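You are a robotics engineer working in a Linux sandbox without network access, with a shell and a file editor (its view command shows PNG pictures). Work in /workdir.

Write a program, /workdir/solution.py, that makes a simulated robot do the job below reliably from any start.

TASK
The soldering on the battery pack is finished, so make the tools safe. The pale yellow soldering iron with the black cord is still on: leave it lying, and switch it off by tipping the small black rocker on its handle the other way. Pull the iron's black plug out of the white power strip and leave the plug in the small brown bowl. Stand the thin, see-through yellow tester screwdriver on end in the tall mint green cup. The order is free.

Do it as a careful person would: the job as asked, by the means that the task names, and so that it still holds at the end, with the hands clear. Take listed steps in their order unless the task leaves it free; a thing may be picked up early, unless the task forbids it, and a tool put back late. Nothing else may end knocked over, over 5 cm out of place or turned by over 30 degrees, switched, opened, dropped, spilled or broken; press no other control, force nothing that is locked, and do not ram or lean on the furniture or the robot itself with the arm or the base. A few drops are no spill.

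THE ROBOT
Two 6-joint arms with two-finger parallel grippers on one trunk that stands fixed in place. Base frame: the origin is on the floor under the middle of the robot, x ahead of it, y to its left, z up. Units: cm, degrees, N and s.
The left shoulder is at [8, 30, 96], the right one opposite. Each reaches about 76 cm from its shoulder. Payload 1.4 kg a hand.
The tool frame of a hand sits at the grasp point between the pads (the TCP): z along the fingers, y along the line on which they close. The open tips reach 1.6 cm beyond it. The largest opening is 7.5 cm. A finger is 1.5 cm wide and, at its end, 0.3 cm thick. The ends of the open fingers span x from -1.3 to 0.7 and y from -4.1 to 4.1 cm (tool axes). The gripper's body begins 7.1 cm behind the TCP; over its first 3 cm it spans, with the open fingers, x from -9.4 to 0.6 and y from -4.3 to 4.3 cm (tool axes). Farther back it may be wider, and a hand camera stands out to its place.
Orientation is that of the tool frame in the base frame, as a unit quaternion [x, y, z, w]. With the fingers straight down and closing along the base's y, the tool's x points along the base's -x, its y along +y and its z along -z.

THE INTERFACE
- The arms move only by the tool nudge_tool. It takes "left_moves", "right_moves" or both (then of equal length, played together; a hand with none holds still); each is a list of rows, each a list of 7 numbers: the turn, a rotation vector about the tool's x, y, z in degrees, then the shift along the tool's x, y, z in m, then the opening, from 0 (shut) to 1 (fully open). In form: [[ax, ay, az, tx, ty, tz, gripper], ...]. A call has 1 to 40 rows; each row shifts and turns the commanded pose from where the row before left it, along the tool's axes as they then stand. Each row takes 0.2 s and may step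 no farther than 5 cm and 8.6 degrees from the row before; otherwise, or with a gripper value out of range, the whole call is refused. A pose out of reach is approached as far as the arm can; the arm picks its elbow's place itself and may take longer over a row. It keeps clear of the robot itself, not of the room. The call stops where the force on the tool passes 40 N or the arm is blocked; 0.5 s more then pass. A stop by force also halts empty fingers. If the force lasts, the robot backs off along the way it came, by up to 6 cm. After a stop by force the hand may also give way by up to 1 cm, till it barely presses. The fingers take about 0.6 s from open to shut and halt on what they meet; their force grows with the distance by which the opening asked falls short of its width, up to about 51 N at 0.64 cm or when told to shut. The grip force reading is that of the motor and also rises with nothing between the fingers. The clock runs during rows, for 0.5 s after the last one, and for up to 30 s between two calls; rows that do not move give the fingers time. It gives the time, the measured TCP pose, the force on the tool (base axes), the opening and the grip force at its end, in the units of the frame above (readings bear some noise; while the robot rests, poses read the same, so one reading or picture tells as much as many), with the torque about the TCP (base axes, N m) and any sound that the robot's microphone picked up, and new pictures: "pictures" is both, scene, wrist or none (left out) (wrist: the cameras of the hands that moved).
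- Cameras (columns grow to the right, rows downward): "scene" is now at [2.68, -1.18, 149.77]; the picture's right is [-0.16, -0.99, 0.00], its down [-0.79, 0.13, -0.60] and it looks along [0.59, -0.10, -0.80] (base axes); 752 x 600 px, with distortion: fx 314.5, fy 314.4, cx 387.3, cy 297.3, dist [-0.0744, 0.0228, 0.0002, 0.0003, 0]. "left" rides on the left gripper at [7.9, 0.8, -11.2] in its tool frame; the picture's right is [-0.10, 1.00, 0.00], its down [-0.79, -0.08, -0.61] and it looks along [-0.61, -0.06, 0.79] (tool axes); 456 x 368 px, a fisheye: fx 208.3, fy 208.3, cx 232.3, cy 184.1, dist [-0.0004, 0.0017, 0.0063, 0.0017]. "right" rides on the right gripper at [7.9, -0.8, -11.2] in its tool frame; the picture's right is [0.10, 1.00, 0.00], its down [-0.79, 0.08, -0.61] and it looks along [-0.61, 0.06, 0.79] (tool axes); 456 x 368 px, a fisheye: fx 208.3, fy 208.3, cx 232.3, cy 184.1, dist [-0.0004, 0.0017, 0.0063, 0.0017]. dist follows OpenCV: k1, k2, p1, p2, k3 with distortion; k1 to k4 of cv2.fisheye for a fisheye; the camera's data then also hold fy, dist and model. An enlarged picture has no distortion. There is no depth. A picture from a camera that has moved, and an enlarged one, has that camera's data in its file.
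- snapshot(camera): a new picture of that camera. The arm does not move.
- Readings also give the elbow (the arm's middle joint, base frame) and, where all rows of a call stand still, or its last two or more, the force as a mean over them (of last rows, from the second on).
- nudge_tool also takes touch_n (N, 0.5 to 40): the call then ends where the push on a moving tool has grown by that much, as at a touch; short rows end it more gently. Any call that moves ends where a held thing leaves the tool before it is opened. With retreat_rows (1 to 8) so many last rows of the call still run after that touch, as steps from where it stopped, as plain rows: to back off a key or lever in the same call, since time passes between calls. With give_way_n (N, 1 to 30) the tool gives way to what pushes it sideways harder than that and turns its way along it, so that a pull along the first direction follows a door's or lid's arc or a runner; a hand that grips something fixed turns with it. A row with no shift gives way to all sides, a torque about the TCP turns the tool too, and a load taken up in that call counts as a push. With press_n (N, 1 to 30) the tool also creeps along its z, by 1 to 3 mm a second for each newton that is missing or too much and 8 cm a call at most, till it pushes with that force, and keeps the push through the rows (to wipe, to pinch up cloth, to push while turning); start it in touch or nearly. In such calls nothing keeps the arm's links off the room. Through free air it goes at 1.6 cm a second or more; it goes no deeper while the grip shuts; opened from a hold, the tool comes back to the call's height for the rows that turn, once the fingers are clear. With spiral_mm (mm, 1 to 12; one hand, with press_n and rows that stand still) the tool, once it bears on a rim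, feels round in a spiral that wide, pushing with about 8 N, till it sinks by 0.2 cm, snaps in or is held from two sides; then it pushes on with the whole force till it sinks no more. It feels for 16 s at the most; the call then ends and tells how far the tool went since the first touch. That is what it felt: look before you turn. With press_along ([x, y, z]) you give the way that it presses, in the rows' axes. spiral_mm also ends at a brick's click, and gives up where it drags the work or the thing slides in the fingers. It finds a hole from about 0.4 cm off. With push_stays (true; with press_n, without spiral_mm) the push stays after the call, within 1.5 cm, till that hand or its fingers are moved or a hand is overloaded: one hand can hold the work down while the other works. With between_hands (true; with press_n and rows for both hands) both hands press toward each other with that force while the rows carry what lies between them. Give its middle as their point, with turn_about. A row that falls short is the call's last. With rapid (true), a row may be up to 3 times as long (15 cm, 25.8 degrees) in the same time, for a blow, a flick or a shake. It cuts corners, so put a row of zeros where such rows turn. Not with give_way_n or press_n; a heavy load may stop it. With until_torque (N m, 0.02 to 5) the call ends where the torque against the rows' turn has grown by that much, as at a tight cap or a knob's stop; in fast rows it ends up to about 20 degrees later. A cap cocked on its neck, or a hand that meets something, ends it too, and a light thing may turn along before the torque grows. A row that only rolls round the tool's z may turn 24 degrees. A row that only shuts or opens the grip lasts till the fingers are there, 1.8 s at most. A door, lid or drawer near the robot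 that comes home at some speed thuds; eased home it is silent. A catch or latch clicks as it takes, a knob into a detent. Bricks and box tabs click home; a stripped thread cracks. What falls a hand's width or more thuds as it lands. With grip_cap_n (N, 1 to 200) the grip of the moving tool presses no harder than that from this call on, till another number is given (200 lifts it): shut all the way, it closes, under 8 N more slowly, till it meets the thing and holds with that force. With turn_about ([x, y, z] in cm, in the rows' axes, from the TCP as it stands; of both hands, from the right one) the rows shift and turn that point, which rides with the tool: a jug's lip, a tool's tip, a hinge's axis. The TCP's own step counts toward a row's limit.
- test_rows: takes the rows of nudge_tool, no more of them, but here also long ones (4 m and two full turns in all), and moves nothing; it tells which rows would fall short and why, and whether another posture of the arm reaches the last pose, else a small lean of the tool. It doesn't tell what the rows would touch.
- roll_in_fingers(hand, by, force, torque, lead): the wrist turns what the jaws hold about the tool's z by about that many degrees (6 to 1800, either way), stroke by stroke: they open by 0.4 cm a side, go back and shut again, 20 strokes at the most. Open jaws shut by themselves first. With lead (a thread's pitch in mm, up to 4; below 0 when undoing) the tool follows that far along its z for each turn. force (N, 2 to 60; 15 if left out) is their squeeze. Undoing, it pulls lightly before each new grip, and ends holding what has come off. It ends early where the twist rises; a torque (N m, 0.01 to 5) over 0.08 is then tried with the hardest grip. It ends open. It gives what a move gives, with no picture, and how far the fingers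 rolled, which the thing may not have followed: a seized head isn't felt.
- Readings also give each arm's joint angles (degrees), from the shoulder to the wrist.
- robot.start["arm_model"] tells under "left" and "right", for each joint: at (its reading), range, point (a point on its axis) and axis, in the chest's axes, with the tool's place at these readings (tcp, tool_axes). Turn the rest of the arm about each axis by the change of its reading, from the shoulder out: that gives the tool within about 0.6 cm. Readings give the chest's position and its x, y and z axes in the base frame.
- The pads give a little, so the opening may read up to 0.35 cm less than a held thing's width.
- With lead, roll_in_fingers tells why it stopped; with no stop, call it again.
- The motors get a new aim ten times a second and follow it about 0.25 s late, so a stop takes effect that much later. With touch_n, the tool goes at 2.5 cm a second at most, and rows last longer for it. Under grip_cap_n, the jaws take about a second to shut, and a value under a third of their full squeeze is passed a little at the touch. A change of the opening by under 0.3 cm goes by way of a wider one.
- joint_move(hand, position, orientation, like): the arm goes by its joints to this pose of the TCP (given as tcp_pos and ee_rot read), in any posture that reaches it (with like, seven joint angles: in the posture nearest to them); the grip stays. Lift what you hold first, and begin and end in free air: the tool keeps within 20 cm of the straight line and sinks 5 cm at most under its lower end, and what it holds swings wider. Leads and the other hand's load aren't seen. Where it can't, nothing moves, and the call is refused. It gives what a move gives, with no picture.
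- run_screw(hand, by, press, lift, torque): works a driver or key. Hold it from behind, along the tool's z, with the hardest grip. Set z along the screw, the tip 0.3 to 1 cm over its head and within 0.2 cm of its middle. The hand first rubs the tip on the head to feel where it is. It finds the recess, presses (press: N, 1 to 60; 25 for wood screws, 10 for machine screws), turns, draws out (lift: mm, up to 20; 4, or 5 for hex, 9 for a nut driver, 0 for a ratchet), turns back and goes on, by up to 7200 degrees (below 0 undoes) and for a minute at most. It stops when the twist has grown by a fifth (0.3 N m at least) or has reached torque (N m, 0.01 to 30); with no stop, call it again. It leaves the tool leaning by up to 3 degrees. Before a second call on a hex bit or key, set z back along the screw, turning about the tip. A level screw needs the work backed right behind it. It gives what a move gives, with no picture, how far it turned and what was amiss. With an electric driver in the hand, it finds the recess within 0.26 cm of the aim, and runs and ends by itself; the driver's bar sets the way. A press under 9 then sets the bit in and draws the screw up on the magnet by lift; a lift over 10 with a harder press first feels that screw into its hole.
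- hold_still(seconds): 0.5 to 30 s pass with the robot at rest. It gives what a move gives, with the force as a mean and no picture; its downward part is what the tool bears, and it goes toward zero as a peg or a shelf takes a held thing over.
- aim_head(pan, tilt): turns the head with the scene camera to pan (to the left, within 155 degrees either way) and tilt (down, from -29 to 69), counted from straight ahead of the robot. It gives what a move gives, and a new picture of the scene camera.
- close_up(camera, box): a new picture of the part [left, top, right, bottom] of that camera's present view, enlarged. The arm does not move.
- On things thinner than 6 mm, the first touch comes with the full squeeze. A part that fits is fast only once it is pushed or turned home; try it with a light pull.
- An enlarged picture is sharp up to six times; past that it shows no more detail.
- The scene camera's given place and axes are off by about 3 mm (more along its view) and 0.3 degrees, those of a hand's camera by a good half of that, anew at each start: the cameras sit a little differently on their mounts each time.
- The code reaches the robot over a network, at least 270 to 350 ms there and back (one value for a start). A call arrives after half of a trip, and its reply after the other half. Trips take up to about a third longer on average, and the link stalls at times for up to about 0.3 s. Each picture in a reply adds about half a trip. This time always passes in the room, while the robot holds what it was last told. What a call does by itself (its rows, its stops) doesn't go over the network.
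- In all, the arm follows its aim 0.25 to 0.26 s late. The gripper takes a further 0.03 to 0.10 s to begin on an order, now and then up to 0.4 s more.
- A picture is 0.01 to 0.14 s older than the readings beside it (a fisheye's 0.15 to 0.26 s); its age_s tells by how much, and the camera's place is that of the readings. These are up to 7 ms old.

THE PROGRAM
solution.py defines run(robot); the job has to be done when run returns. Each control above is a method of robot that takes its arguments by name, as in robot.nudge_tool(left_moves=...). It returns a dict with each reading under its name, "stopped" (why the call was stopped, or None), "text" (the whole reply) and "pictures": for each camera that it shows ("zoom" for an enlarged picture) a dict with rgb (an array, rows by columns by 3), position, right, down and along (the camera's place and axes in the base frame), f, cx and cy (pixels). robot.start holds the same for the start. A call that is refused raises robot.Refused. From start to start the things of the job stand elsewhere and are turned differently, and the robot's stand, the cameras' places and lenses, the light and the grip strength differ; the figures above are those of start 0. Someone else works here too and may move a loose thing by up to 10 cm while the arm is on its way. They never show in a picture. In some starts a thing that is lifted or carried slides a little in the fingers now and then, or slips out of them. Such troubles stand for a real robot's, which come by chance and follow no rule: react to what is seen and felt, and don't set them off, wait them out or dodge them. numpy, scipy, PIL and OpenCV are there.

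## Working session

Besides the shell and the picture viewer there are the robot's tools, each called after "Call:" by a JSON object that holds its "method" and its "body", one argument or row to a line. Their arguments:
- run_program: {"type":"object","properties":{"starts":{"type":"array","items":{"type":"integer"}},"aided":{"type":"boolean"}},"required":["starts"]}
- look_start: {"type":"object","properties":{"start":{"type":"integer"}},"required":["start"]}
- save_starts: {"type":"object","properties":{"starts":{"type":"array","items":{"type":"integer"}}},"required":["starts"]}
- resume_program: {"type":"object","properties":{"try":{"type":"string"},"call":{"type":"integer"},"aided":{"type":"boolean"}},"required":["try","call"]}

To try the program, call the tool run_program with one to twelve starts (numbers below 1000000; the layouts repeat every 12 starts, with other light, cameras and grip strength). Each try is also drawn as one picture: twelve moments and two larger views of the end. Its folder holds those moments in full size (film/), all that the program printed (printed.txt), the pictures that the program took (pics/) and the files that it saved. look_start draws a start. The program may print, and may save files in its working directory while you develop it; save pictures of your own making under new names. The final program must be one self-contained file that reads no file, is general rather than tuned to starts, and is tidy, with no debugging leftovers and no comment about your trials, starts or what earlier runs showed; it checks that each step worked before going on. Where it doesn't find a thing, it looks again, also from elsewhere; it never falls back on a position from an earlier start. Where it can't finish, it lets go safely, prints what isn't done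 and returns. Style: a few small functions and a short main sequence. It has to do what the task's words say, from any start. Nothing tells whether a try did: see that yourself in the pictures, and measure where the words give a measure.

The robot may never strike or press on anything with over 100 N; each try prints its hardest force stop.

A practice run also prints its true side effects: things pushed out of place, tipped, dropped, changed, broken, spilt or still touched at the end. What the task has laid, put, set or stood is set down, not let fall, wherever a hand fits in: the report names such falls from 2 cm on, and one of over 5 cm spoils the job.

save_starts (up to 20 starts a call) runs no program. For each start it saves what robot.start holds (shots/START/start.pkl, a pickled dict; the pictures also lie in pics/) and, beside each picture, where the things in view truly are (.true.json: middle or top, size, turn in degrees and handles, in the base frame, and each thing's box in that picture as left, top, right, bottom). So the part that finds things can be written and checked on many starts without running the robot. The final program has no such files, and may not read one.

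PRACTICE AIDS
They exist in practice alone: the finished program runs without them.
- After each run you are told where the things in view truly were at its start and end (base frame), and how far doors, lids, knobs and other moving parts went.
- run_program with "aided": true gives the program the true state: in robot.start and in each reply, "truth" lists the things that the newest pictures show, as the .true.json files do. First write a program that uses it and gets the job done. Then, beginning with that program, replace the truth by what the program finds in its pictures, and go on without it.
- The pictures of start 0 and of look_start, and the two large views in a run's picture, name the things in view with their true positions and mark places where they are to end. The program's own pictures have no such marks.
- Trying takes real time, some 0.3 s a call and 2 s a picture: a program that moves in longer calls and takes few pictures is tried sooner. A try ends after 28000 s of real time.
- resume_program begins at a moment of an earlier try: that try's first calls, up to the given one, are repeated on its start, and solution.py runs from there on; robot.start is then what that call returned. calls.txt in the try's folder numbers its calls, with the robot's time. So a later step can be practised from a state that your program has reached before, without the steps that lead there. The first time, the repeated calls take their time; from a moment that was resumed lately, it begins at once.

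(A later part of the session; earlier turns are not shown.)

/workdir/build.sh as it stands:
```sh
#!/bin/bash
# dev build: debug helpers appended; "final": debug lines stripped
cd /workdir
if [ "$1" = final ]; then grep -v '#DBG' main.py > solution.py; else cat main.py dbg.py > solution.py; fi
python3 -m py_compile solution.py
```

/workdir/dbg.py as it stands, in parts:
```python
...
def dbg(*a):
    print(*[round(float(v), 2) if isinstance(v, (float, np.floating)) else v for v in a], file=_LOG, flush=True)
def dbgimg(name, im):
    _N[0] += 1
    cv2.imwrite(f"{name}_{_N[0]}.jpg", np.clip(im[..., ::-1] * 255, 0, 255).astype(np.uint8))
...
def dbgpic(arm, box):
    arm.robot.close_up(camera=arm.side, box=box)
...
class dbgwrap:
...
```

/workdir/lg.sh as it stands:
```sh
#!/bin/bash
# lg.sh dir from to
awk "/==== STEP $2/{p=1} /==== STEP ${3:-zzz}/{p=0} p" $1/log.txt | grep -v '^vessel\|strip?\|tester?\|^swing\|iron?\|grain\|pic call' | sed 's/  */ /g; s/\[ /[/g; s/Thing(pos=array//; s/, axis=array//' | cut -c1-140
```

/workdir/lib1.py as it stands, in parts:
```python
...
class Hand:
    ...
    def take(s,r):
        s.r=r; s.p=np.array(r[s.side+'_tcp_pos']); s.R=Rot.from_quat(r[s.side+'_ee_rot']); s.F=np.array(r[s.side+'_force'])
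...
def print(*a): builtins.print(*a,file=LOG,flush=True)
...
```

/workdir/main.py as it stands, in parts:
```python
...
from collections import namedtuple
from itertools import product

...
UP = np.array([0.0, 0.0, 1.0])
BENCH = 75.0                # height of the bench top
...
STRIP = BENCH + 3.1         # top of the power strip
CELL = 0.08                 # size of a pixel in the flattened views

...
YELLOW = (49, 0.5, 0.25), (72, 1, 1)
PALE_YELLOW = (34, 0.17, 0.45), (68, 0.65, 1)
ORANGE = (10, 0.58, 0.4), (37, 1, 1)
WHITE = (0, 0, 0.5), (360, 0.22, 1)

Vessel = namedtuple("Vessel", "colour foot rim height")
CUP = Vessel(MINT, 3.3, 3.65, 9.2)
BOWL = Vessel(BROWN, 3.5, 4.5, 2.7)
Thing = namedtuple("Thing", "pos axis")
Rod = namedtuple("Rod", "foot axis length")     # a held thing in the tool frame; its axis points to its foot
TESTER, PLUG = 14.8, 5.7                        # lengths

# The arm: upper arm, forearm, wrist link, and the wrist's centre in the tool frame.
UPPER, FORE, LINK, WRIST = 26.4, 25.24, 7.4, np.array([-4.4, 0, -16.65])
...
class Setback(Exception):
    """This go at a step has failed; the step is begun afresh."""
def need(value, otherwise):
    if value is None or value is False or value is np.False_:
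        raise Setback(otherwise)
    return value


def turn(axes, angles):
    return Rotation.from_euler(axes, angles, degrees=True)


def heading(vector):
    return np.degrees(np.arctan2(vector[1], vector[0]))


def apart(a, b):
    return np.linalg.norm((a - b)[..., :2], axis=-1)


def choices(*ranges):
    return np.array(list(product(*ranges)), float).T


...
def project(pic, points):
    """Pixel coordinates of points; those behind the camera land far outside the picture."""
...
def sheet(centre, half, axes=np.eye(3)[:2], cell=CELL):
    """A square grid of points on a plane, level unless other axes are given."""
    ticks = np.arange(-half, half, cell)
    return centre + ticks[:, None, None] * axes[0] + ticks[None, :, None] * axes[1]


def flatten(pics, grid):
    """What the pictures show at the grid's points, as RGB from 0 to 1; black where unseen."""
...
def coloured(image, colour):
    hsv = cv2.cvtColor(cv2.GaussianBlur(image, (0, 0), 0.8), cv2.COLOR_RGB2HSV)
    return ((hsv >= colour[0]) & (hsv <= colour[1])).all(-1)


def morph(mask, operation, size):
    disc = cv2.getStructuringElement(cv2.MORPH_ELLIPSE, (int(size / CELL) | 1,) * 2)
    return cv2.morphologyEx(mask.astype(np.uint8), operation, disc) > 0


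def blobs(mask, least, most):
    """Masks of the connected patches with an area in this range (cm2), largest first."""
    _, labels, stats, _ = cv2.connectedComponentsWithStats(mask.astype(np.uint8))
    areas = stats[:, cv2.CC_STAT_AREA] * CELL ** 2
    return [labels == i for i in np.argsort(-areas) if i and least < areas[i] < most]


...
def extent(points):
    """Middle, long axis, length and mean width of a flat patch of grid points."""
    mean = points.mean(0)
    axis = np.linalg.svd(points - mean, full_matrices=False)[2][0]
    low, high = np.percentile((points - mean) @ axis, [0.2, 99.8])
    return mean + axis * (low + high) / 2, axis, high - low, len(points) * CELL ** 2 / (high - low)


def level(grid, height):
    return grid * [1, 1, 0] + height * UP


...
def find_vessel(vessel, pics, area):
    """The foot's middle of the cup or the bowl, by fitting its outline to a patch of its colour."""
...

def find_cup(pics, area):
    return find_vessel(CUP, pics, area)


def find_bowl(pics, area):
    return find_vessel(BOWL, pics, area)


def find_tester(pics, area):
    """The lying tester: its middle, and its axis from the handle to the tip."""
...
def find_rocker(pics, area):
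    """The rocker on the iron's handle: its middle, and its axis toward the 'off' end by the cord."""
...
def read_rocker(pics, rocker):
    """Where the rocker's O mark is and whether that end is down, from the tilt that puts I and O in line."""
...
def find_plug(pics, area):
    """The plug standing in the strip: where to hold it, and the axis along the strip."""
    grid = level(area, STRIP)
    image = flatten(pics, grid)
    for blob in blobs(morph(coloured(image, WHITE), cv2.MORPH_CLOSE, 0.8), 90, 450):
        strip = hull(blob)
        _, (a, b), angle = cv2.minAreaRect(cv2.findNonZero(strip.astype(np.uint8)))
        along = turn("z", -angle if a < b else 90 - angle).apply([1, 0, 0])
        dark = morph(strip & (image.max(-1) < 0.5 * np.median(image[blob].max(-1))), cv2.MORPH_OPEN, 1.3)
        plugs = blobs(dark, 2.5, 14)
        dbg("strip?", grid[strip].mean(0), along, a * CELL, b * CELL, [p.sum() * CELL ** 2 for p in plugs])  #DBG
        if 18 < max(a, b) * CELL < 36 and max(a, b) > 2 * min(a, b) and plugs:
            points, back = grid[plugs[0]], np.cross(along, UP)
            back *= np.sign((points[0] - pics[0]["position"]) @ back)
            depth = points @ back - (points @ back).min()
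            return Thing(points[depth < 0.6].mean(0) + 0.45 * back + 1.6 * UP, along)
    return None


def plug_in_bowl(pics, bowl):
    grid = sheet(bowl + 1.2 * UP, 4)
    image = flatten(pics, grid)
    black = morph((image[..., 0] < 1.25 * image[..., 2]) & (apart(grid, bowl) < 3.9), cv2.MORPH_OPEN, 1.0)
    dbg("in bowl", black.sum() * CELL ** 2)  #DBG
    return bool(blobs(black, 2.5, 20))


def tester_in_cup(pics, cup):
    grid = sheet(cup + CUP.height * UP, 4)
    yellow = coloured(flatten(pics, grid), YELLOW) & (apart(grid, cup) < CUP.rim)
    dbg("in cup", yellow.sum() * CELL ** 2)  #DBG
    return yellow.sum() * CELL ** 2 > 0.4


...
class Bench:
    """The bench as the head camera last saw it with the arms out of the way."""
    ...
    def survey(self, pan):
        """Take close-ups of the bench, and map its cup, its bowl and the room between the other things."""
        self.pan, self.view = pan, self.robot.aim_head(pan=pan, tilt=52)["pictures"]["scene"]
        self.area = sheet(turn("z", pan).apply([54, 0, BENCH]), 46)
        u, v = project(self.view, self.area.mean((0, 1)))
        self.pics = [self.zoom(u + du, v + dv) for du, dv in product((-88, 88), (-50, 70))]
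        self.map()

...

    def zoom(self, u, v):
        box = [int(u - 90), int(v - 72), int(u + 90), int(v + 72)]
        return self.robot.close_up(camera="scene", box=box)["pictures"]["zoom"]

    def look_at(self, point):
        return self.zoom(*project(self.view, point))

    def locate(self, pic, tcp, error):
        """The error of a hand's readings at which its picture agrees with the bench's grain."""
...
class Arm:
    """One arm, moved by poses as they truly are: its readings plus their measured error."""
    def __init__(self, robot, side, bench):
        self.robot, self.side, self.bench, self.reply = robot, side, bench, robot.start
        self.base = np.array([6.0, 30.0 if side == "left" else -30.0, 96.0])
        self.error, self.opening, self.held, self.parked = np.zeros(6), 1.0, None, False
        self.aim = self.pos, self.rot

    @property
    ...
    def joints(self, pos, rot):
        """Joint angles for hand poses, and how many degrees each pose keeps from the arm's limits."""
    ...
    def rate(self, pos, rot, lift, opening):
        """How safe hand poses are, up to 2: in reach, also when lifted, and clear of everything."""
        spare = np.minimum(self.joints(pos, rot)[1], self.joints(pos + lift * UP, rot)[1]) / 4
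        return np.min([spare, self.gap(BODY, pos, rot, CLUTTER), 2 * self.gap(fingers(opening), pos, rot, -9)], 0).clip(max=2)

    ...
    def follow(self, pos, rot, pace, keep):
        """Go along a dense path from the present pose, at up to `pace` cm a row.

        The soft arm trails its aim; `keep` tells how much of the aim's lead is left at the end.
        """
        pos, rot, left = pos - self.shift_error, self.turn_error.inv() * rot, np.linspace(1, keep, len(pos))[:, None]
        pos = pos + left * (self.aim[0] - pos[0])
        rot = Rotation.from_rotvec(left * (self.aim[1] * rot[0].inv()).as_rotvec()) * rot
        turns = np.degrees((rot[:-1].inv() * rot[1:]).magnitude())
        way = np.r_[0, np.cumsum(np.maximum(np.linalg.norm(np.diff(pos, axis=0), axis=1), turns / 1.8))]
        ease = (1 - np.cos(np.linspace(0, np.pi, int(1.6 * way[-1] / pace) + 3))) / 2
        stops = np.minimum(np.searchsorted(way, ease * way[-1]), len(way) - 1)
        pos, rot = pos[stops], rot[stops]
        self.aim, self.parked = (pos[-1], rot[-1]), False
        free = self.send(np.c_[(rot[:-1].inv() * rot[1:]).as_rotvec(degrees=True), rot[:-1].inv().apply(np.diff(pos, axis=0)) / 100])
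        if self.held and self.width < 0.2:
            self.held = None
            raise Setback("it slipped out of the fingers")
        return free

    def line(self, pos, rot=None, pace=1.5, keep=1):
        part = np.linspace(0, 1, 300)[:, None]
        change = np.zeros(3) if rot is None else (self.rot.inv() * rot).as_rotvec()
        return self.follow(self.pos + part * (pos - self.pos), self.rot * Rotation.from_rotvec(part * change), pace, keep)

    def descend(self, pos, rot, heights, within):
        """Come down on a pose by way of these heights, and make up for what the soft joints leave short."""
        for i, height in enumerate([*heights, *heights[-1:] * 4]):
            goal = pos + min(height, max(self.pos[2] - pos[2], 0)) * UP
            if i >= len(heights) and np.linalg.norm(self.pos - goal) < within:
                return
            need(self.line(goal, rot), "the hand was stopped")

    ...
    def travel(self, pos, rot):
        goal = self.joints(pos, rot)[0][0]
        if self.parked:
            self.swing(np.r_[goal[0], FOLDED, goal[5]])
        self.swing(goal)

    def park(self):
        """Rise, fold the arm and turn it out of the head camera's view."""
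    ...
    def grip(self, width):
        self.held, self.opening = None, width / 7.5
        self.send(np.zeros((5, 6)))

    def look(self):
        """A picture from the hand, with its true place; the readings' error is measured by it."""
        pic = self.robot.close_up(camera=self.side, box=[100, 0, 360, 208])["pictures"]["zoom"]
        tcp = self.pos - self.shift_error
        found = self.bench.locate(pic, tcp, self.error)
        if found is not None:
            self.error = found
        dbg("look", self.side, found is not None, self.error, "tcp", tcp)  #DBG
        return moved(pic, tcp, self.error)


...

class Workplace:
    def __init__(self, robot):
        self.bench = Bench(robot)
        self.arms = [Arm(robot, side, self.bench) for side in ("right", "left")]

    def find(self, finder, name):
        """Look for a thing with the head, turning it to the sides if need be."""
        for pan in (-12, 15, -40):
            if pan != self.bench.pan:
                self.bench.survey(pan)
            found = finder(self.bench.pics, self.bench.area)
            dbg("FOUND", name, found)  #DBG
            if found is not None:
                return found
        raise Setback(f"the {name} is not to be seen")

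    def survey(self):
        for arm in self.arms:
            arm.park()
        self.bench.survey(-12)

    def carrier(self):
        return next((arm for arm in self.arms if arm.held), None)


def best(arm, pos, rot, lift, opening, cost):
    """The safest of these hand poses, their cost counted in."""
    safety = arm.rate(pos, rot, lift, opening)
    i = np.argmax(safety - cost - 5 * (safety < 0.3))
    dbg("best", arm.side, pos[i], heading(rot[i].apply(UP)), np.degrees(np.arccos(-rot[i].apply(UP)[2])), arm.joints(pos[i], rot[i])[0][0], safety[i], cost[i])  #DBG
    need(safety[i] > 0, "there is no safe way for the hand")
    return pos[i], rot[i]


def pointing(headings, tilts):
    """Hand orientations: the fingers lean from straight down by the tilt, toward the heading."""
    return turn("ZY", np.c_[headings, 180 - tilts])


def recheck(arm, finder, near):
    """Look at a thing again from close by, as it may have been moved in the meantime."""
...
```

```bash
cd /workdir; python3 - <<'E'
s=open('main.py').read()
def rep(a,b,n=1):
    global s
    assert s.count(a)>=1,a
    s=s.replace(a,b)
rep('''ORANGE = (10, 0.58, 0.4), (37, 1, 1)
''','')
rep('''    grid = sheet(cup + CUP.height * UP, 4)
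    yellow = coloured(flatten(pics, grid), YELLOW) & (apart(grid, cup) < CUP.rim)
    dbg("in cup", yellow.sum() * CELL ** 2)  #DBG
    return yellow.sum() * CELL ** 2 > 0.4
''','''    """Whether something yellow or white stands in front of the cup's green inside."""
    grid = sheet(cup + CUP.height * UP, 4)
    image = cv2.GaussianBlur(flatten(pics, grid), (0, 0), 1)
    warm = (image[..., 0] > 0.92 * image[..., 1]) & (apart(grid, cup) < CUP.rim - 0.4)
    dbg("in cup", warm.sum() * CELL ** 2)  #DBG
    return bool(blobs(warm, 1, 14))
''')
rep('''        self.area = sheet(turn("z", pan).apply([54, 0, BENCH]), 46)
        u, v = project(self.view, self.area.mean((0, 1)))
        self.pics = [self.zoom(u + du, v + dv) for du, dv in product((-88, 88), (-50, 70))]
''','''        self.area = sheet(turn("z", pan).apply([58, 0, BENCH]), 50)
        middle = project(self.view, self.area.mean((0, 1)))
        self.pics = [self.zoom(middle + self.view["f"] * np.array(offset)) for offset in product((-0.255, 0.255), (-0.14, 0.24))]
''')
rep('''    def zoom(self, u, v):
        box = [int(u - 90), int(v - 72), int(u + 90), int(v + 72)]
        return self.robot.close_up(camera="scene", box=box)["pictures"]["zoom"]

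    def look_at(self, point):
        return self.zoom(*project(self.view, point))
''','''    def zoom(self, pixel):
        half = self.view["f"] * np.array([0.26, 0.208])
        pixel = np.clip(pixel, half, self.view["rgb"].shape[1::-1] - half)
        box = [int(side) for side in (*pixel - half, *pixel + half)]
        return self.robot.close_up(camera="scene", box=box)["pictures"]["zoom"]

    def look_at(self, point):
        return self.zoom(project(self.view, point))
''')
rep('''        self.error, self.opening, self.held, self.parked = np.zeros(6), 1.0, None, False
        self.aim = self.pos, self.rot
''','''        self.error, self.opening, self.held, self.parked = np.zeros(6), 1.0, None, False
        self.aim = self.taken = self.pos, self.rot
''')
rep('''        pos = pos + left * (self.aim[0] - pos[0])
''','''        pos = pos + left * np.clip(self.aim[0] - pos[0], [-2, -2, -1.3], 2.5)
''')
rep('''        if self.held and self.width < 0.2:
''','''        if self.held and (self.width < 0.05 or "left the tool" in self.reply["text"]):
''')
rep('''        found = self.bench.locate(pic, tcp, self.error)
        if found is not None:
            self.error = found
''','''        for guess in (self.error, *(np.r_[0, 0, 0, pitch * np.array(pic["right"])] for pitch in (0, 3, -3, 6, -6))):
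            found = self.bench.locate(pic, tcp, guess)
            if found is not None:
                self.error = found
                break
''')
rep('''    def look(self):''','''    def take(self, rod, least, most):
        """Shut the fingers on a thing of about this width."""
        self.grip(0)
        dbgpic(self, [130, 70, 330, 230])  #DBG
        need(least < self.width < most, "the fingers missed it")
        self.held, self.taken = rod, (self.pos, self.rot)

    def put_back(self):
        """Set what is held down where it was taken from."""
        pos, rot = self.taken
        self.travel(pos + 8 * UP, rot)
        self.descend(pos, rot, [3, 0.5], 0.5)
        self.grip(self.width + 1.5)

    def look(self):''')
a=s.index('class Workplace:')
s=s[:a]+'''class Workplace:
    def __init__(self, robot):
        self.bench, self.refusal = Bench(robot), robot.Refused
        self.arms = [Arm(robot, side, self.bench) for side in ("right", "left")]

    def find(self, finder, name):
        """Look for a thing with the head, turning it to the sides if need be."""
        for pan in (-12, 15, -40):
            if pan != self.bench.pan:
                self.bench.survey(pan)
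            found = finder(self.bench.pics, self.bench.area)
            dbg("FOUND", name, found)  #DBG
            if found is not None:
                return found
        raise Setback(f"the {name} is not to be seen")

    def survey(self):
        for arm in self.arms:
            arm.park()
        self.bench.survey(-12)

    def carrier(self):
        return next((arm for arm in self.arms if arm.held), None)

    def attempt(self, action, *arguments):
        """The action's result, or None after a setback; fingers that have lost their hold are opened."""
        try:
            return action(*arguments)
        except (Setback, self.refusal) as setback:
            print(f"{action.__name__}: {setback}")
            dbg("SETBACK", action.__name__, setback)  #DBG
            for arm in self.arms:
                if not (arm.held or arm.parked):
                    arm.grip(min(arm.width + 1.5, 7.5))
        return None


def best(arm, pos, rot, lift, opening, cost):
    """The safest of these hand poses, their cost counted in."""
    safety = arm.rate(pos, rot, lift, opening)
    i = np.argmax(safety - cost - 5 * (safety < 0.3))
    dbg("best", arm.side, pos[i], heading(rot[i].apply(UP)), np.degrees(np.arccos(np.clip(-rot[i].apply(UP)[2], -1, 1))), arm.joints(pos[i], rot[i])[0][0], safety[i], cost[i])  #DBG
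    need(safety[i] > 0, "there is no safe way for the hand")
    return pos[i], rot[i]


def pointing(headings, tilts):
    """Hand orientations: the fingers lean from straight down by the tilt, toward the heading."""
    return turn("ZY", np.c_[headings, 180 - tilts])


def recheck(arm, finder, near):
    """Look at a thing again from close by, as it may have been moved in the meantime."""
    area = sheet(near, 20)
    found = finder([arm.look()], area)
    found = finder([arm.bench.look_at(near)], area) if found is None else found
    dbg("RECHECK", found)  #DBG
    return need(found, "it is no longer where it was")


def standing(rod, centre, leans):
    """Hand poses that put a rod's foot on a vessel's floor, off the middle by more the more it leans."""
    spin, lean, toward = choices(range(0, 360, 10), leans, range(0, 360, 30))
    tipped = turn("ZYZ", np.c_[toward, lean, -toward])
    rot = tipped * turn("z", spin[:, None]) * Rotation.align_vectors([-UP], [rod.axis])[0]
    foot = centre + 0.5 * UP - tipped.apply(UP) * [3.8, 3.8, 0]
    return foot - rot.apply(rod.foot), rot, lean


def put_in(arm, vessel, centre, options, observe):
    """Carry the held thing over a vessel, plan anew while either of them has shifted, and set it down."""
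    for _ in range(5):
        pos, rot, cost = options(arm, arm.held, centre)
        pos, rot = best(arm, pos, rot, vessel.hover, arm.width + 1.5, cost + (arm.rot.inv() * rot).magnitude() / 10)
        over = level(centre - rot.apply(arm.held.foot), pos[2] + vessel.hover)
        arm.travel(over, rot)
        seen = recheck(arm, partial(find_vessel, vessel), centre)
        if apart(seen, centre) > 1:
            centre = arm.bench.vessels[vessel] = seen
        planned, arm.held = arm.held, observe(arm)
        dbg("held", planned, arm.held)  #DBG
        if apart(over + rot.apply(arm.held.foot), centre) < 1.2 and np.linalg.norm(arm.held.foot - planned.foot) < 1.5:
            pos = pos + rot.apply(planned.foot - arm.held.foot)
            arm.descend(over + rot.apply(planned.foot - arm.held.foot), rot, [0], 0.6)
            arm.descend(pos, rot, [3.5, 1.2, 0], 0.4)
            dbgpic(arm, [130, 70, 330, 230])  #DBG
            return
    raise Setback("it does not come to rest over its place")


# ---------------------------------------------------------------- the iron

def iron_is_off(place):
    return read_rocker(place.bench.pics, place.find(find_rocker, "iron"))[1]


def switch_off(place):
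    arm, rocker = place.arms[0], place.find(find_rocker, "iron")
    side, twist, tilt = choices((-90, 90), range(-30, 31, 10), (0, 10, 20))
    rot = pointing(heading(rocker.axis) + side + twist, tilt)
    mark = read_rocker(place.bench.pics, rocker)[0]
    pos, rot = best(arm, mark - rot.apply(1.6 * UP), rot, 7, 0, abs(twist) / 40 + tilt / 20)
    arm.grip(0)
    arm.travel(pos + 7 * UP, rot)
    need(apart(recheck(arm, find_rocker, rocker.pos).pos, rocker.pos) < 2, "the iron was moved")
    arm.descend(pos, rot, [2.5], 0.5)
    pics = [arm.look()]
    rocker = need(find_rocker(pics, sheet(mark, 12)), "the rocker is hidden")
    pos = read_rocker(pics, rocker)[0] - rot.apply(1.6 * UP)
    arm.descend(pos, rot, [1.2, 0.6], 0.12)
    for _ in range(6):
        need(arm.line(level(pos, max(arm.pos[2] - 0.45, pos[2] - 0.8)), pace=0.4), "the hand was stopped")
        if "click" in arm.reply["text"]:
            break
    dbgpic(arm, [180, 110, 280, 190])  #DBG


# ---------------------------------------------------------------- the plug

def plug_is_in_bowl(place):
    return plug_in_bowl(place.bench.pics, place.find(partial(find_vessel, BOWL), "bowl"))


def pull_plug(place):
    arm, plug = place.arms[0], place.find(find_plug, "plug")
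    bearing, tilt = choices(range(-90, 91, 3), range(20, 66, 2))
    askew = abs((bearing - heading(plug.axis) + 45) % 90 - 45)

    def plan():
        rot = pointing(bearing, tilt)
        tips = plug.pos + turn("z", bearing[:, None]).apply([0.45, 0, 0.1])
        return best(arm, tips - rot.apply([0.55, 0, 1.6]), rot, 9, 5, askew / 20 + tilt / 200)

    arm.grip(5)
    pos, rot = plan()
    arm.travel(pos + 8 * UP, rot)
    arm.look()
    arm.descend(*plan(), [5], 0.6)
    arm.look()
    pos, rot = plan()
    arm.descend(pos, rot, [2.5, 1, 0], 0.3)
    arm.take(Rod(rot.inv().apply(plug.pos - 1.4 * UP - arm.pos), rot.inv().apply(-UP), PLUG), 1.2, 3)
    arm.line(arm.pos + 9 * UP, pace=0.8, keep=0)
    need(arm.pos[2] > pos[2] + 3, "the plug did not come out")
    arm.held = feel_plug(arm)
    return arm


def feel_plug(arm):
    """The held plug; if the fingers have closed further, it has slid down and hangs by its cord."""
    return arm.held if arm.width > 1.2 else Rod(7 * arm.held.axis, arm.held.axis, 7)


def bowl_options(arm, rod, bowl):
    """A plug that is held upright and firmly is set down leaning, so that it lies down when let go."""
    pos, rot, lean = standing(rod, bowl, (0, 15, 25, 35, 45))
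    lean_cost = 2 * (lean < 20) - lean / 40 if rod.length == PLUG else abs(lean - 10) / 15
    return pos, rot, lean_cost + np.abs(rot.apply([0, 1, 0])[:, 2]) / 2


def unplug(place):
    bowl = place.find(partial(find_vessel, BOWL), "bowl")
    arm = place.carrier() or pull_plug(place)
    put_in(arm, BOWL, bowl, bowl_options, feel_plug)
    arm.grip(max(arm.width, 2) + 1.4)
    dbgpic(arm, [130, 70, 330, 230])  #DBG


# ---------------------------------------------------------------- the tester

def tester_is_in_cup(place):
    return tester_in_cup(place.bench.pics, place.find(partial(find_vessel, CUP), "cup"))


def cup_options(arm, rod, cup):
    """The tester goes in upright, with the hand beside the head camera's line of sight."""
    pos, rot, lean = standing(rod, cup, (0, 8, 16, 24))
    aside = (pos + rot.apply(WRIST) - cup) @ turn("z", heading(cup)).apply([0, np.sign(arm.base[1]), 0])
    return pos, rot, lean / 30 + np.clip(9 - aside, 0, 12) / 8


def grasps(arm, tester, cup):
    """Ways to take the lying tester near one end, each rated by that grasp and by the way into the cup."""
    twist, bank = choices((-10, 0, 10), (-12, -6, 0, 6, 12))
    for end, facing, tilt in product((1, -1), (0, 180), range(-10, 41, 5)):
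        axis = end * tester.axis
        rot = turn("ZXY", np.c_[heading(axis) + twist, bank, np.full(len(bank), 180 - tilt)]) * turn("z", facing)
        depth = 1.6 + 0.55 * (abs(np.sin(np.radians(tilt))) - 1) / np.cos(np.radians(tilt))
        pos = tester.pos - (TESTER / 2 - OVERHANG) * axis - rot.apply(depth * UP)
        score = arm.rate(pos, rot, 7, 3.2) - abs(twist) / 40 - abs(bank) / 30
        if score.max() > -0.5:
            way = turn("yz", [tilt - 180, facing]).apply([1, 0, 0])
            rod = Rod(depth * UP + (TESTER - OVERHANG) * way, way, TESTER)
            into, turned, cost = cup_options(arm, rod, cup)
            total = min(score.max(), np.max(arm.rate(into, turned, CUP.hover, 3.2) - cost))
            total -= 0.5 * (end < 0) + 0.3 * (facing != 0) + 0.3 * (arm.side == "left")
            yield total, arm, pos[score.argmax()], rot[score.argmax()], rod


def take_tester(place, cup):
    tester = place.find(find_tester, "tester")
    ways = [way for arm in place.arms for way in grasps(arm, tester, cup)]
    _, arm, pos, rot, rod = need(max(ways, key=lambda way: way[0], default=None), "there is no safe way to take the tester")
    dbg("grasp", _, arm.side, pos, rod)  #DBG
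    arm.grip(3.2)
    arm.travel(pos + 7 * UP, rot)
    need(apart(recheck(arm, find_tester, tester.pos).pos, tester.pos) < 2, "the tester was moved")
    arm.descend(pos, rot, [3], 0.5)
    arm.look()
    arm.descend(pos, rot, [1.5, 0.6, 0], 0.2)
    arm.take(rod, 0.15, 1.9)
    arm.line(arm.pos + 7 * UP, keep=0)
    return arm


def see_tester(arm):
    """The held tester as the head camera sees it: it may have turned or slid between the pads."""
    axis, reach = arm.rot.apply(arm.held.axis), TESTER - OVERHANG
    pivot = arm.pos + arm.rot.apply(arm.held.foot) - reach * axis
    pic = arm.bench.look_at(pivot + reach * axis)
    across = np.cross(axis, pivot - pic["position"])
    grid = sheet(pivot + 10 * axis, 10, [axis, across / np.linalg.norm(across)])
    dbgimg("held", flatten([pic], grid))  #DBG
    for blob in blobs(morph(coloured(flatten([pic], grid), YELLOW), cv2.MORPH_CLOSE, 0.8), 2, 16):
        middle, along, length, width = extent(grid[blob])
        along = along * np.sign(along @ axis)
        dbg("held?", middle, along, length, width, np.linalg.norm(np.cross(middle - pivot, along)))  #DBG
        if length > 4 and width < 1.6 and np.linalg.norm(np.cross(middle - pivot, along)) < 2.5:
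            ray = pic["position"] + np.linspace(0.92, 1.08, 200)[:, None] * (middle + along * (length / 2 + 0.7) - pic["position"])
            ends = arm.rot.inv().apply(ray - pivot)
            misfit = (np.linalg.norm(ends, axis=1) - reach) ** 2 + ends[:, 1] ** 2 + np.sum((ends / reach - arm.held.axis) ** 2, 1)
            end = ends[misfit.argmin()]
            dbg("FOOT", ray[misfit.argmin()], misfit.min())  #DBG
            need(misfit.min() < 6, "the tester hangs askew")
            return Rod(arm.rot.inv().apply(ray[misfit.argmin()] - arm.pos), end / np.linalg.norm(end), TESTER)
    raise Setback("the held tester is not to be seen")


def stow_tester(place):
    cup = place.find(partial(find_vessel, CUP), "cup")
    arm = place.carrier() or take_tester(place, cup)
    put_in(arm, CUP, cup, cup_options, see_tester)
    arm.grip(3.6)
    arm.line(arm.pos - arm.rot.apply(5 * UP) + 2 * UP)
    place.bench.tallest = TESTER


STEPS = [("switching the iron off", switch_off, iron_is_off),
         ("leaving its plug in the bowl", unplug, plug_is_in_bowl),
         ("standing the tester in the cup", stow_tester, tester_is_in_cup)]


def run(robot):
    robot = dbgwrap(robot)  #DBG
    place = Workplace(robot)
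    place.survey()
    for _, step, is_done in STEPS:
        for attempt in range(5):
            dbg("==== STEP", step.__name__, attempt)  #DBG
            place.attempt(step, place)
            place.attempt(place.survey)
            if not place.carrier() and place.attempt(is_done, place):
                break
        if place.carrier():
            place.attempt(place.carrier().put_back)
            place.attempt(place.survey)
    for name, _, is_done in STEPS:
        print("Done:" if place.attempt(is_done, place) else "Not done:", name)
'''
rep('''def find_cup(pics, area):
    return find_vessel(CUP, pics, area)


def find_bowl(pics, area):
    return find_vessel(BOWL, pics, area)


''','')
rep('from itertools import product','from functools import partial\nfrom itertools import product')
rep('"colour foot rim height")','"colour foot rim height hover")')
rep('3.3, 3.65, 9.2)','3.3, 3.65, 9.2, 13)')
rep('3.5, 4.5, 2.7)','3.5, 4.5, 2.7, 8)')
rep('''TESTER, PLUG = 14.8, 5.7                        # lengths
''','''TESTER, PLUG = 14.8, 5.7                        # lengths
OVERHANG = 2.9                                  # of the tester behind the fingers
''')
rep('''    """The plug standing in the strip: where to hold it, and the axis along the strip."""''','''    """The plug standing in the strip: its middle on the strip's top, and the axis along the strip."""''')
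rep(''' + 0.45 * back + 1.6 * UP, along)''',''' + 0.45 * back, along)''')
rep('''18 < max(a, b) * CELL < 36 and max(a, b) > 2 * min(a, b) and plugs''','''14 < max(a, b) * CELL < 36 and 6 < min(a, b) * CELL < 11 and blob.sum() > 0.8 * strip.sum() and plugs''')
rep('''a * CELL, b * CELL, [p''','''a * CELL, b * CELL, blob.sum() / strip.sum(), [p''')
open('main.py','w').write(s)
E
./build.sh; grep -h "strip?" runs/011_start12[0-3]/log.txt | sort | uniq | cut -c1-120 | head -20; ./lg.sh runs/011_start121 "switch_off 0" "switch_off 1" | tail -14
```

```text
strip? [ 21.26 -17.16  78.1 ] [ 0.01 -1.    0.  ] 6.24 63.72 []
strip? [ 24.33 -17.12  78.1 ] [0. 1. 0.] 60.64 9.89 []
strip? [ 63.65 -45.94  78.1 ] [ 0. -1.  0.] 8.32 22.88 [7.5648]
strip? [ 68.06 -45.88  78.1 ] [0. 1. 0.] 23.12 8.48 [4.5120000000000005]
strip? [ 68.16 -45.86  78.1 ] [0.01 1.   0.  ] 23.13 8.95 [7.9232000000000005]
strip? [ 68.21 -46.03  78.1 ] [ 0. -1.  0.] 8.48 22.72 []
strip? [ 68.21 -46.05  78.1 ] [0. 1. 0.] 22.72 8.48 [7.6608]
strip? [ 68.22 -46.03  78.1 ] [ 0. -1.  0.] 8.48 22.72 []
strip? [ 68.26 -49.2   78.1 ] [ 0. -1.  0.] 8.56 29.68 []
strip? [ 68.26 -49.21  78.1 ] [0. 1. 0.] 29.68 8.56 []
strip? [ 68.26 -49.22  78.1 ] [ 0. -1.  0.] 8.56 29.68 []
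strip? [ 68.27 -49.22  78.1 ] [ 0. -1.  0.] 8.56 29.68 []
strip? [ 68.6  -46.24  78.1 ] [ 0. -1.  0.] 8.48 22.32 [8.0896]
strip? [22.38 41.07 78.1 ] [ 0. -1.  0.] 9.84 23.84 []
strip? [22.39 41.1  78.1 ] [ 0. -1.  0.] 9.84 23.92 []
strip? [22.39 41.19 78.1 ] [0. 1. 0.] 24.08 9.84 []
strip? [22.4 41.2 78.1] [0. 1. 0.] 24.08 9.84 []
strip? [23.81  4.42 78.1 ] [ 0. -1.  0.] 9.94 57.13 []
strip? [23.81  4.44 78.1 ] [ 0. -1.  0.] 9.94 56.97 []
strip? [23.82  4.43 78.1 ] [ 0. -1.  0.] 9.95 57.13 []
RECHECK ([30.5 , -6.32, 77.45])([-0.46, -0.89, 0. ]))
 mv 35.3 r 6 [30.06 -6.58 81.72] F [0.9 0.2 0.3] w 0.0 
look right True [-0.37 -0.38 -0.53 0.37 1.85 -2.46] tcp [30.55 -6.34 82.21]
RECHECK ([30.46, -6.48, 77.45])([-0.46, -0.89, 0. ]))
best right [30.21 -6.97 79.2 ] 152.81 0.0 [51.66 24.61 105.84 48.66 1.66 -103.63] 2.0 0.0
 mv 37.9 r 3 [30.2 -6.9 80.43] F [-2.4 -3.6 2.1] w 0.0 
 mv 39.0 r 2 [30.3 -6.92 79.95] F [-0.5 0.2 1.5] w 0.0 
 mv 40.4 r 3 [30.28 -6.95 79.53] F [-1.4 -0.2 2. ] w 0.0 
 mv 41.8 r 3 [30.13 -7.05 79.17] F [0.2 1.3 2.1] w 0.0 
 mv 43.2 r 3 [30.05 -7.18 78.81] F [-0.5 -0.7 4.3] w 0.0 heard: click
 mv 46.9 r 12 [29.86 -7.45 87.33] F [0.3 0.3 -1.7] w 0.0 
 mv 49.4 r 8 [31.68 -4.55 102.54] F [0.8 -0.4 -2.6] w 0.0 
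 mv 58.3 r 54 [24.16 -55.49 101.94] F [-1.7 2.5 -0.6] w 0.0 
 mv 61.8 r 54 [16.29 -59.7 101.79] F [-0.2 0.8 0. ] w 0.0 
```

```bash
cd /workdir; python3 - <<'E'
s=open('main.py').read()
def rep(a,b,n=1):
    global s
    assert s.count(a)>=1,a
    s=s.replace(a,b)
rep('''        for arm in self.arms:
            arm.park()
        self.bench.survey(-12)''','''        for arm in self.arms * 2:
            self.attempt(arm.park)
        self.bench.survey(-12)''')
rep('place.attempt(place.survey)','place.survey()')
rep('''    grid = level(area, STRIP)
    image = flatten(pics, grid)
    for blob in blobs(morph(coloured(image, WHITE), cv2.MORPH_CLOSE, 0.8), 90, 450):''','''    grid = level(area, STRIP)
    image = flatten(pics, grid)
    for blob in blobs(morph(coloured(image, WHITE) & (grid[..., 0] > FLOOR), cv2.MORPH_CLOSE, 0.8), 90, 450):''')
rep('''CELL = 0.08 ''','''FLOOR = 36.0                # how far ahead the white floor may show in front of the bench
CELL = 0.08 ''')
open('main.py','w').write(s)
E
./build.sh
```

```text
(no output)
```

Call:
{"method": "run_program", "body": {
  "starts": [120,123,126,130],
  "aided": true
}}

```text
start 120: the program ran to its end; ended at 224 s after 98 calls; force stops 0; side effects: none; picture: runs/013_start120/film.png
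truly, at the start (base frame, cm): iron switch middle [35.5, -6.4, 77.3], turned to 12.0 degrees (shut -12.0, open 12.0); iron plug middle [69.5, -40.5, 79.6], turned -90.0 degrees; brown scrap bowl middle [61.3, -20.1, 76.4], turned 178.0 degrees; neon mains tester middle [47.3, 8.1, 75.7], turned -85.0 degrees; mint pen cup middle [54.3, -7.7, 79.6], turned 177.0 degrees; yellow balance wire middle [32.8, 19.0, 79.5]; white balance wire middle [32.2, 16.5, 79.7]; grey power lead middle [40.9, 24.1, 77.9]; tweezers leg middle [33.7, 28.7, 75.4], turned to -0.0 degrees (shut 0.0, open 5.0); red power lead middle [27.5, 16.2, 79.0]; work lamp head middle [56.2, 29.3, 91.9], turned to -0.0 degrees (shut -35.0, open 35.0); steel tweezers middle [33.7, 30.1, 75.4], turned -69.0 degrees; bare battery pack middle [34.7, 17.4, 77.3], turned -106.0 degrees; solder wire middle [46.3, 24.2, 78.0]; pink wire offcut middle [42.1, 25.0, 75.1]; battery case lid middle [45.2, 32.2, 76.5], turned 88.0 degrees
truly, at the end (base frame, cm): iron switch middle [35.4, -6.5, 77.3], turned to -12.0 degrees (shut -12.0, open 12.0); iron plug middle [62.5, -19.1, 76.8], turned -102.0 degrees; brown scrap bowl middle [61.3, -20.1, 76.4], turned 178.0 degrees; neon mains tester middle [53.9, -8.7, 81.8], turned -99.0 degrees; mint pen cup middle [54.3, -7.8, 79.6], turned 176.0 degrees; black spare knob middle [41.6, 51.6, 78.5], turned to -0.0 degrees (shut -135.0, open 135.0); grey spare knob middle [41.6, 49.0, 78.5], turned to -0.0 degrees (shut -135.0, open 135.0); test bulb middle [52.1, 55.4, 87.6], turned -88.0 degrees; bulb-limited socket middle [46.2, 54.7, 80.5], turned -88.0 degrees; direct socket middle [46.4, 48.2, 80.5], turned -88.0 degrees; mains test box middle [48.4, 52.2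, 79.6], turned -88.0 degrees; finished battery pack middle [40.0, -52.0, 78.6], turned -80.0 degrees; finished battery pack middle [43.0, -65.0, 78.6], turned -104.0 degrees; steel tweezers middle [33.7, 30.1, 75.4], turned -69.0 degrees; tweezers leg middle [33.7, 28.7, 75.4], turned to -0.0 degrees (shut 0.0, open 5.0); glue gun plug middle [48.4, 38.7, 75.8], turned -98.0 degrees
truly, parts that move: iron switch turns from -12 (shut) to 12 (open) degrees: 12 at the start, -12 to 12 on the way, -12 at the end; tweezers leg turns from 0 (shut) to 5 (open) degrees: -0 at the start, -0 to -0 on the way, -0 at the end; work lamp head turns from -35 (shut) to 35 (open) degrees: -0 at the start, -0 to -0 on the way, -0 at the end; black spare knob turns from -135 (shut) to 135 (open) degrees: -0 at the start, -0 to -0 on the way, -0 at the end; grey spare knob turns from -135 (shut) to 135 (open) degrees: -0 at the start, -0 to -0 on the way, -0 at the end; power strip switch turns from -12 (shut) to 12 (open) degrees: 12 at the start, 12 to 12 on the way, 12 at the end; glue gun trigger turns from 0 (shut) to 20 (open) degrees: -0 at the start, -0 to -0 on the way, -0 at the end
Done: switching the iron off
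Done: leaving its plug in the bowl
Done: standing the tester in the cup

start 123: the program ran to its end; ended at 396 s after 152 calls; force stops 0; side effects: none; picture: runs/013_start123/film.png
truly, at the start (base frame, cm): iron switch middle [35.5, -6.4, 77.3], turned to 12.0 degrees (shut -12.0, open 12.0); iron plug middle [69.5, -40.5, 79.6], turned -90.0 degrees; brown scrap bowl middle [69.2, -29.9, 76.4], turned -33.0 degrees; neon mains tester middle [46.3, 9.4, 75.7], turned -81.0 degrees; mint pen cup middle [54.5, -17.6, 79.6], turned -63.0 degrees; yellow balance wire middle [32.8, 19.0, 79.5]; white balance wire middle [32.2, 16.5, 79.7]; work lamp head middle [56.2, 29.4, 91.9], turned to -0.0 degrees (shut -35.0, open 35.0); grey power lead middle [40.9, 24.1, 77.9]; tweezers leg middle [33.7, 28.7, 75.4], turned to -0.0 degrees (shut 0.0, open 5.0); steel tweezers middle [33.7, 30.1, 75.4], turned -69.0 degrees; red power lead middle [27.5, 16.2, 79.0]; bare battery pack middle [34.7, 17.4, 77.3], turned -106.0 degrees; solder wire middle [46.3, 24.2, 78.0]; pink wire offcut middle [42.1, 25.0, 75.1]; battery case lid middle [45.2, 32.2, 76.5], turned 88.0 degrees
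truly, at the end (base frame, cm): iron switch middle [35.4, -6.5, 77.3], turned to -12.0 degrees (shut -12.0, open 12.0); iron plug middle [68.6, -30.4, 76.9], turned -149.0 degrees; brown scrap bowl middle [68.7, -29.7, 76.4], turned -34.0 degrees; neon mains tester middle [46.3, 10.9, 75.7], turned -83.0 degrees; mint pen cup middle [54.5, -17.6, 79.6], turned -63.0 degrees; black spare knob middle [41.5, 51.6, 78.5], turned to -0.0 degrees (shut -135.0, open 135.0); grey spare knob middle [41.6, 49.0, 78.5], turned to -0.0 degrees (shut -135.0, open 135.0); test bulb middle [52.0, 55.4, 87.6], turned -88.0 degrees; direct socket middle [46.4, 48.2, 80.5], turned -88.0 degrees; bulb-limited socket middle [46.2, 54.7, 80.5], turned -88.0 degrees; mains test box middle [48.4, 52.2, 79.6], turned -88.0 degrees; finished battery pack middle [40.0, -52.0, 78.6], turned -80.0 degrees; steel tweezers middle [33.7, 30.1, 75.4], turned -69.0 degrees; tweezers leg middle [33.7, 28.7, 75.4], turned to -0.0 degrees (shut 0.0, open 5.0); glue gun cord middle [44.8, 35.2, 75.1]; glue gun plug middle [48.4, 38.7, 75.8], turned -98.0 degrees
truly, parts that move: iron switch turns from -12 (shut) to 12 (open) degrees: 12 at the start, -12 to 12 on the way, -12 at the end; work lamp head turns from -35 (shut) to 35 (open) degrees: -0 at the start, -0 to -0 on the way, -0 at the end; tweezers leg turns from 0 (shut) to 5 (open) degrees: -0 at the start, -0 to -0 on the way, -0 at the end; black spare knob turns from -135 (shut) to 135 (open) degrees: -0 at the start, -0 to -0 on the way, -0 at the end; grey spare knob turns from -135 (shut) to 135 (open) degrees: -0 at the start, -0 to -0 on the way, -0 at the end; power strip switch turns from -12 (shut) to 12 (open) degrees: 12 at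 the start, 12 to 12 on the way, 12 at the end; glue gun trigger turns from 0 (shut) to 20 (open) degrees: -0 at the start, -0 to -0 on the way, -0 at the end
stow_tester: the tester hangs askew
stow_tester: the tester hangs askew
stow_tester: the tester hangs askew
stow_tester: the tester hangs askew
stow_tester: the tester hangs askew
Done: switching the iron off
Done: leaving its plug in the bowl
Not done: standing the tester in the cup

start 126: the program ran to its end; ended at 347 s after 151 calls; force stops 0; side effects: none; picture: runs/013_start126/film.png
truly, at the start (base frame, cm): iron switch middle [40.5, -11.4, 77.3], turned to 12.0 degrees (shut -12.0, open 12.0); iron plug middle [74.5, -45.5, 79.6], turned -90.0 degrees; brown scrap bowl middle [74.0, -36.5, 76.4], turned 86.0 degrees; neon mains tester middle [53.3, 5.5, 75.7], turned -84.0 degrees; mint pen cup middle [61.6, -22.5, 79.6], turned 85.0 degrees; yellow balance wire middle [37.8, 14.0, 79.5]; tweezers leg middle [38.7, 23.7, 75.4], turned to -0.0 degrees (shut 0.0, open 5.0); steel tweezers middle [38.7, 25.1, 75.4], turned -69.0 degrees; white balance wire middle [37.2, 11.5, 79.7]; red power lead middle [32.5, 11.2, 79.0]; grey power lead middle [45.9, 19.1, 77.9]; bare battery pack middle [39.7, 12.4, 77.3], turned -106.0 degrees; soldering iron middle [42.8, -6.7, 76.0], turned -118.0 degrees; work lamp head middle [61.2, 24.3, 91.9], turned to -0.0 degrees (shut -35.0, open 35.0); direct socket middle [51.4, 43.2, 80.5], turned -88.0 degrees; black spare knob middle [46.6, 46.6, 78.5], turned to -0.0 degrees (shut -135.0, open 135.0)
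truly, at the end (base frame, cm): iron switch middle [40.4, -11.5, 77.3], turned to -12.0 degrees (shut -12.0, open 12.0); iron plug middle [74.8, -37.7, 77.0], turned -72.0 degrees; brown scrap bowl middle [74.0, -36.5, 76.4], turned 86.0 degrees; neon mains tester middle [60.7, -22.6, 81.8], turned -141.0 degrees; mint pen cup middle [61.7, -22.3, 79.6], turned 83.0 degrees; black spare knob middle [46.6, 46.6, 78.5], turned to -0.0 degrees (shut -135.0, open 135.0); grey spare knob middle [46.6, 44.0, 78.5], turned to -0.0 degrees (shut -135.0, open 135.0); bulb-limited socket middle [51.2, 49.7, 80.5], turned -88.0 degrees; test bulb middle [57.1, 50.4, 87.6], turned -88.0 degrees; direct socket middle [51.4, 43.2, 80.5], turned -88.0 degrees; finished battery pack middle [45.0, -57.0, 78.6], turned -80.0 degrees; mains test box middle [53.4, 47.2, 79.6], turned -88.0 degrees; red half case middle [45.0, -47.8, 76.0], turned -87.0 degrees; finished battery pack middle [48.0, -70.0, 78.6], turned -104.0 degrees; tweezers leg middle [38.7, 23.7, 75.4], turned to -0.0 degrees (shut 0.0, open 5.0); steel tweezers middle [38.7, 25.1, 75.4], turned -69.0 degrees
truly, parts that move: iron switch turns from -12 (shut) to 12 (open) degrees: 12 at the start, -12 to 12 on the way, -12 at the end; tweezers leg turns from 0 (shut) to 5 (open) degrees: -0 at the start, -0 to -0 on the way, -0 at the end; work lamp head turns from -35 (shut) to 35 (open) degrees: -0 at the start, -0 to -0 on the way, -0 at the end; black spare knob turns from -135 (shut) to 135 (open) degrees: -0 at the start, -0 to -0 on the way, -0 at the end; grey spare knob turns from -135 (shut) to 135 (open) degrees: -0 at the start, -0 to -0 on the way, -0 at the end; power strip switch turns from -12 (shut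) to 12 (open) degrees: 12 at the start, 12 to 12 on the way, 12 at the end; glue gun trigger turns from 0 (shut) to 20 (open) degrees: -0 at the start, -0 to -0 on the way, -0 at the end
stow_tester: the tester hangs askew
stow_tester: the held tester is not to be seen
stow_tester: the held tester is not to be seen
stow_tester: the tester hangs askew
Done: switching the iron off
Done: leaving its plug in the bowl
Done: standing the tester in the cup

start 130: the program ran to its end; ended at 554 s after 202 calls; force stops 0; side effects: none; picture: runs/013_start130/film.png
truly, at the start (base frame, cm): iron switch middle [35.5, -6.4, 77.3], turned to 12.0 degrees (shut -12.0, open 12.0); iron plug middle [69.5, -40.5, 79.6], turned -90.0 degrees; brown scrap bowl middle [64.9, -31.5, 76.4], turned -159.0 degrees; neon mains tester middle [47.8, 6.8, 75.7], turned -99.0 degrees; mint pen cup middle [57.1, -7.8, 79.6], turned -88.0 degrees; yellow balance wire middle [32.8, 19.0, 79.5]; white balance wire middle [32.2, 16.5, 79.7]; red power lead middle [27.5, 16.2, 79.0]; grey power lead middle [40.9, 24.1, 77.9]; tweezers leg middle [33.7, 28.7, 75.4], turned to -0.0 degrees (shut 0.0, open 5.0); steel tweezers middle [33.7, 30.1, 75.4], turned -69.0 degrees; work lamp head middle [56.2, 29.3, 91.9], turned to -0.0 degrees (shut -35.0, open 35.0); bare battery pack middle [34.7, 17.4, 77.3], turned -106.0 degrees; solder wire middle [46.3, 24.2, 78.0]; pink wire offcut middle [42.1, 25.0, 75.1]; battery case lid middle [45.2, 32.2, 76.5], turned 88.0 degrees
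truly, at the end (base frame, cm): iron switch middle [35.4, -6.6, 77.3], turned to -12.0 degrees (shut -12.0, open 12.0); iron plug middle [65.5, -30.8, 76.7], turned -120.0 degrees; brown scrap bowl middle [64.9, -31.5, 76.4], turned -159.0 degrees; neon mains tester middle [48.7, 6.8, 75.7], turned -114.0 degrees; mint pen cup middle [57.1, -7.8, 79.6], turned -88.0 degrees; black spare knob middle [41.6, 51.6, 78.5], turned to -0.0 degrees (shut -135.0, open 135.0); grey spare knob middle [41.6, 49.0, 78.5], turned to -0.0 degrees (shut -135.0, open 135.0); test bulb middle [52.1, 55.4, 87.6], turned -88.0 degrees; bulb-limited socket middle [46.2, 54.7, 80.5], turned -88.0 degrees; direct socket middle [46.4, 48.2, 80.5], turned -88.0 degrees; mains test box middle [48.4, 52.2, 79.6], turned -88.0 degrees; finished battery pack middle [40.0, -52.0, 78.6], turned -80.0 degrees; glue gun plug middle [48.4, 38.7, 75.8], turned -98.0 degrees; steel tweezers middle [33.7, 30.1, 75.4], turned -69.0 degrees; tweezers leg middle [33.7, 28.7, 75.4], turned to -0.0 degrees (shut 0.0, open 5.0); glue gun cord middle [44.8, 35.2, 75.1]
truly, parts that move: iron switch turns from -12 (shut) to 12 (open) degrees: 12 at the start, -12 to 12 on the way, -12 at the end; tweezers leg turns from 0 (shut) to 5 (open) degrees: -0 at the start, -0 to -0 on the way, -0 at the end; work lamp head turns from -35 (shut) to 35 (open) degrees: -0 at the start, -0 to -0 on the way, -0 at the end; black spare knob turns from -135 (shut) to 135 (open) degrees: -0 at the start, -0 to -0 on the way, -0 at the end; grey spare knob turns from -135 (shut) to 135 (open) degrees: -0 at the start, -0 to -0 on the way, -0 at the end; power strip switch turns from -12 (shut) to 12 (open) degrees: 12 at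 the start, 12 to 12 on the way, 12 at the end; glue gun trigger turns from 0 (shut) to 20 (open) degrees: -0 at the start, -0 to -0 on the way, -0 at the end
stow_tester: the held tester is not to be seen
stow_tester: the held tester is not to be seen
stow_tester: the held tester is not to be seen
stow_tester: the held tester is not to be seen
stow_tester: the held tester is not to be seen
Done: switching the iron off
Done: leaving its plug in the bowl
Not done: standing the tester in the cup
```

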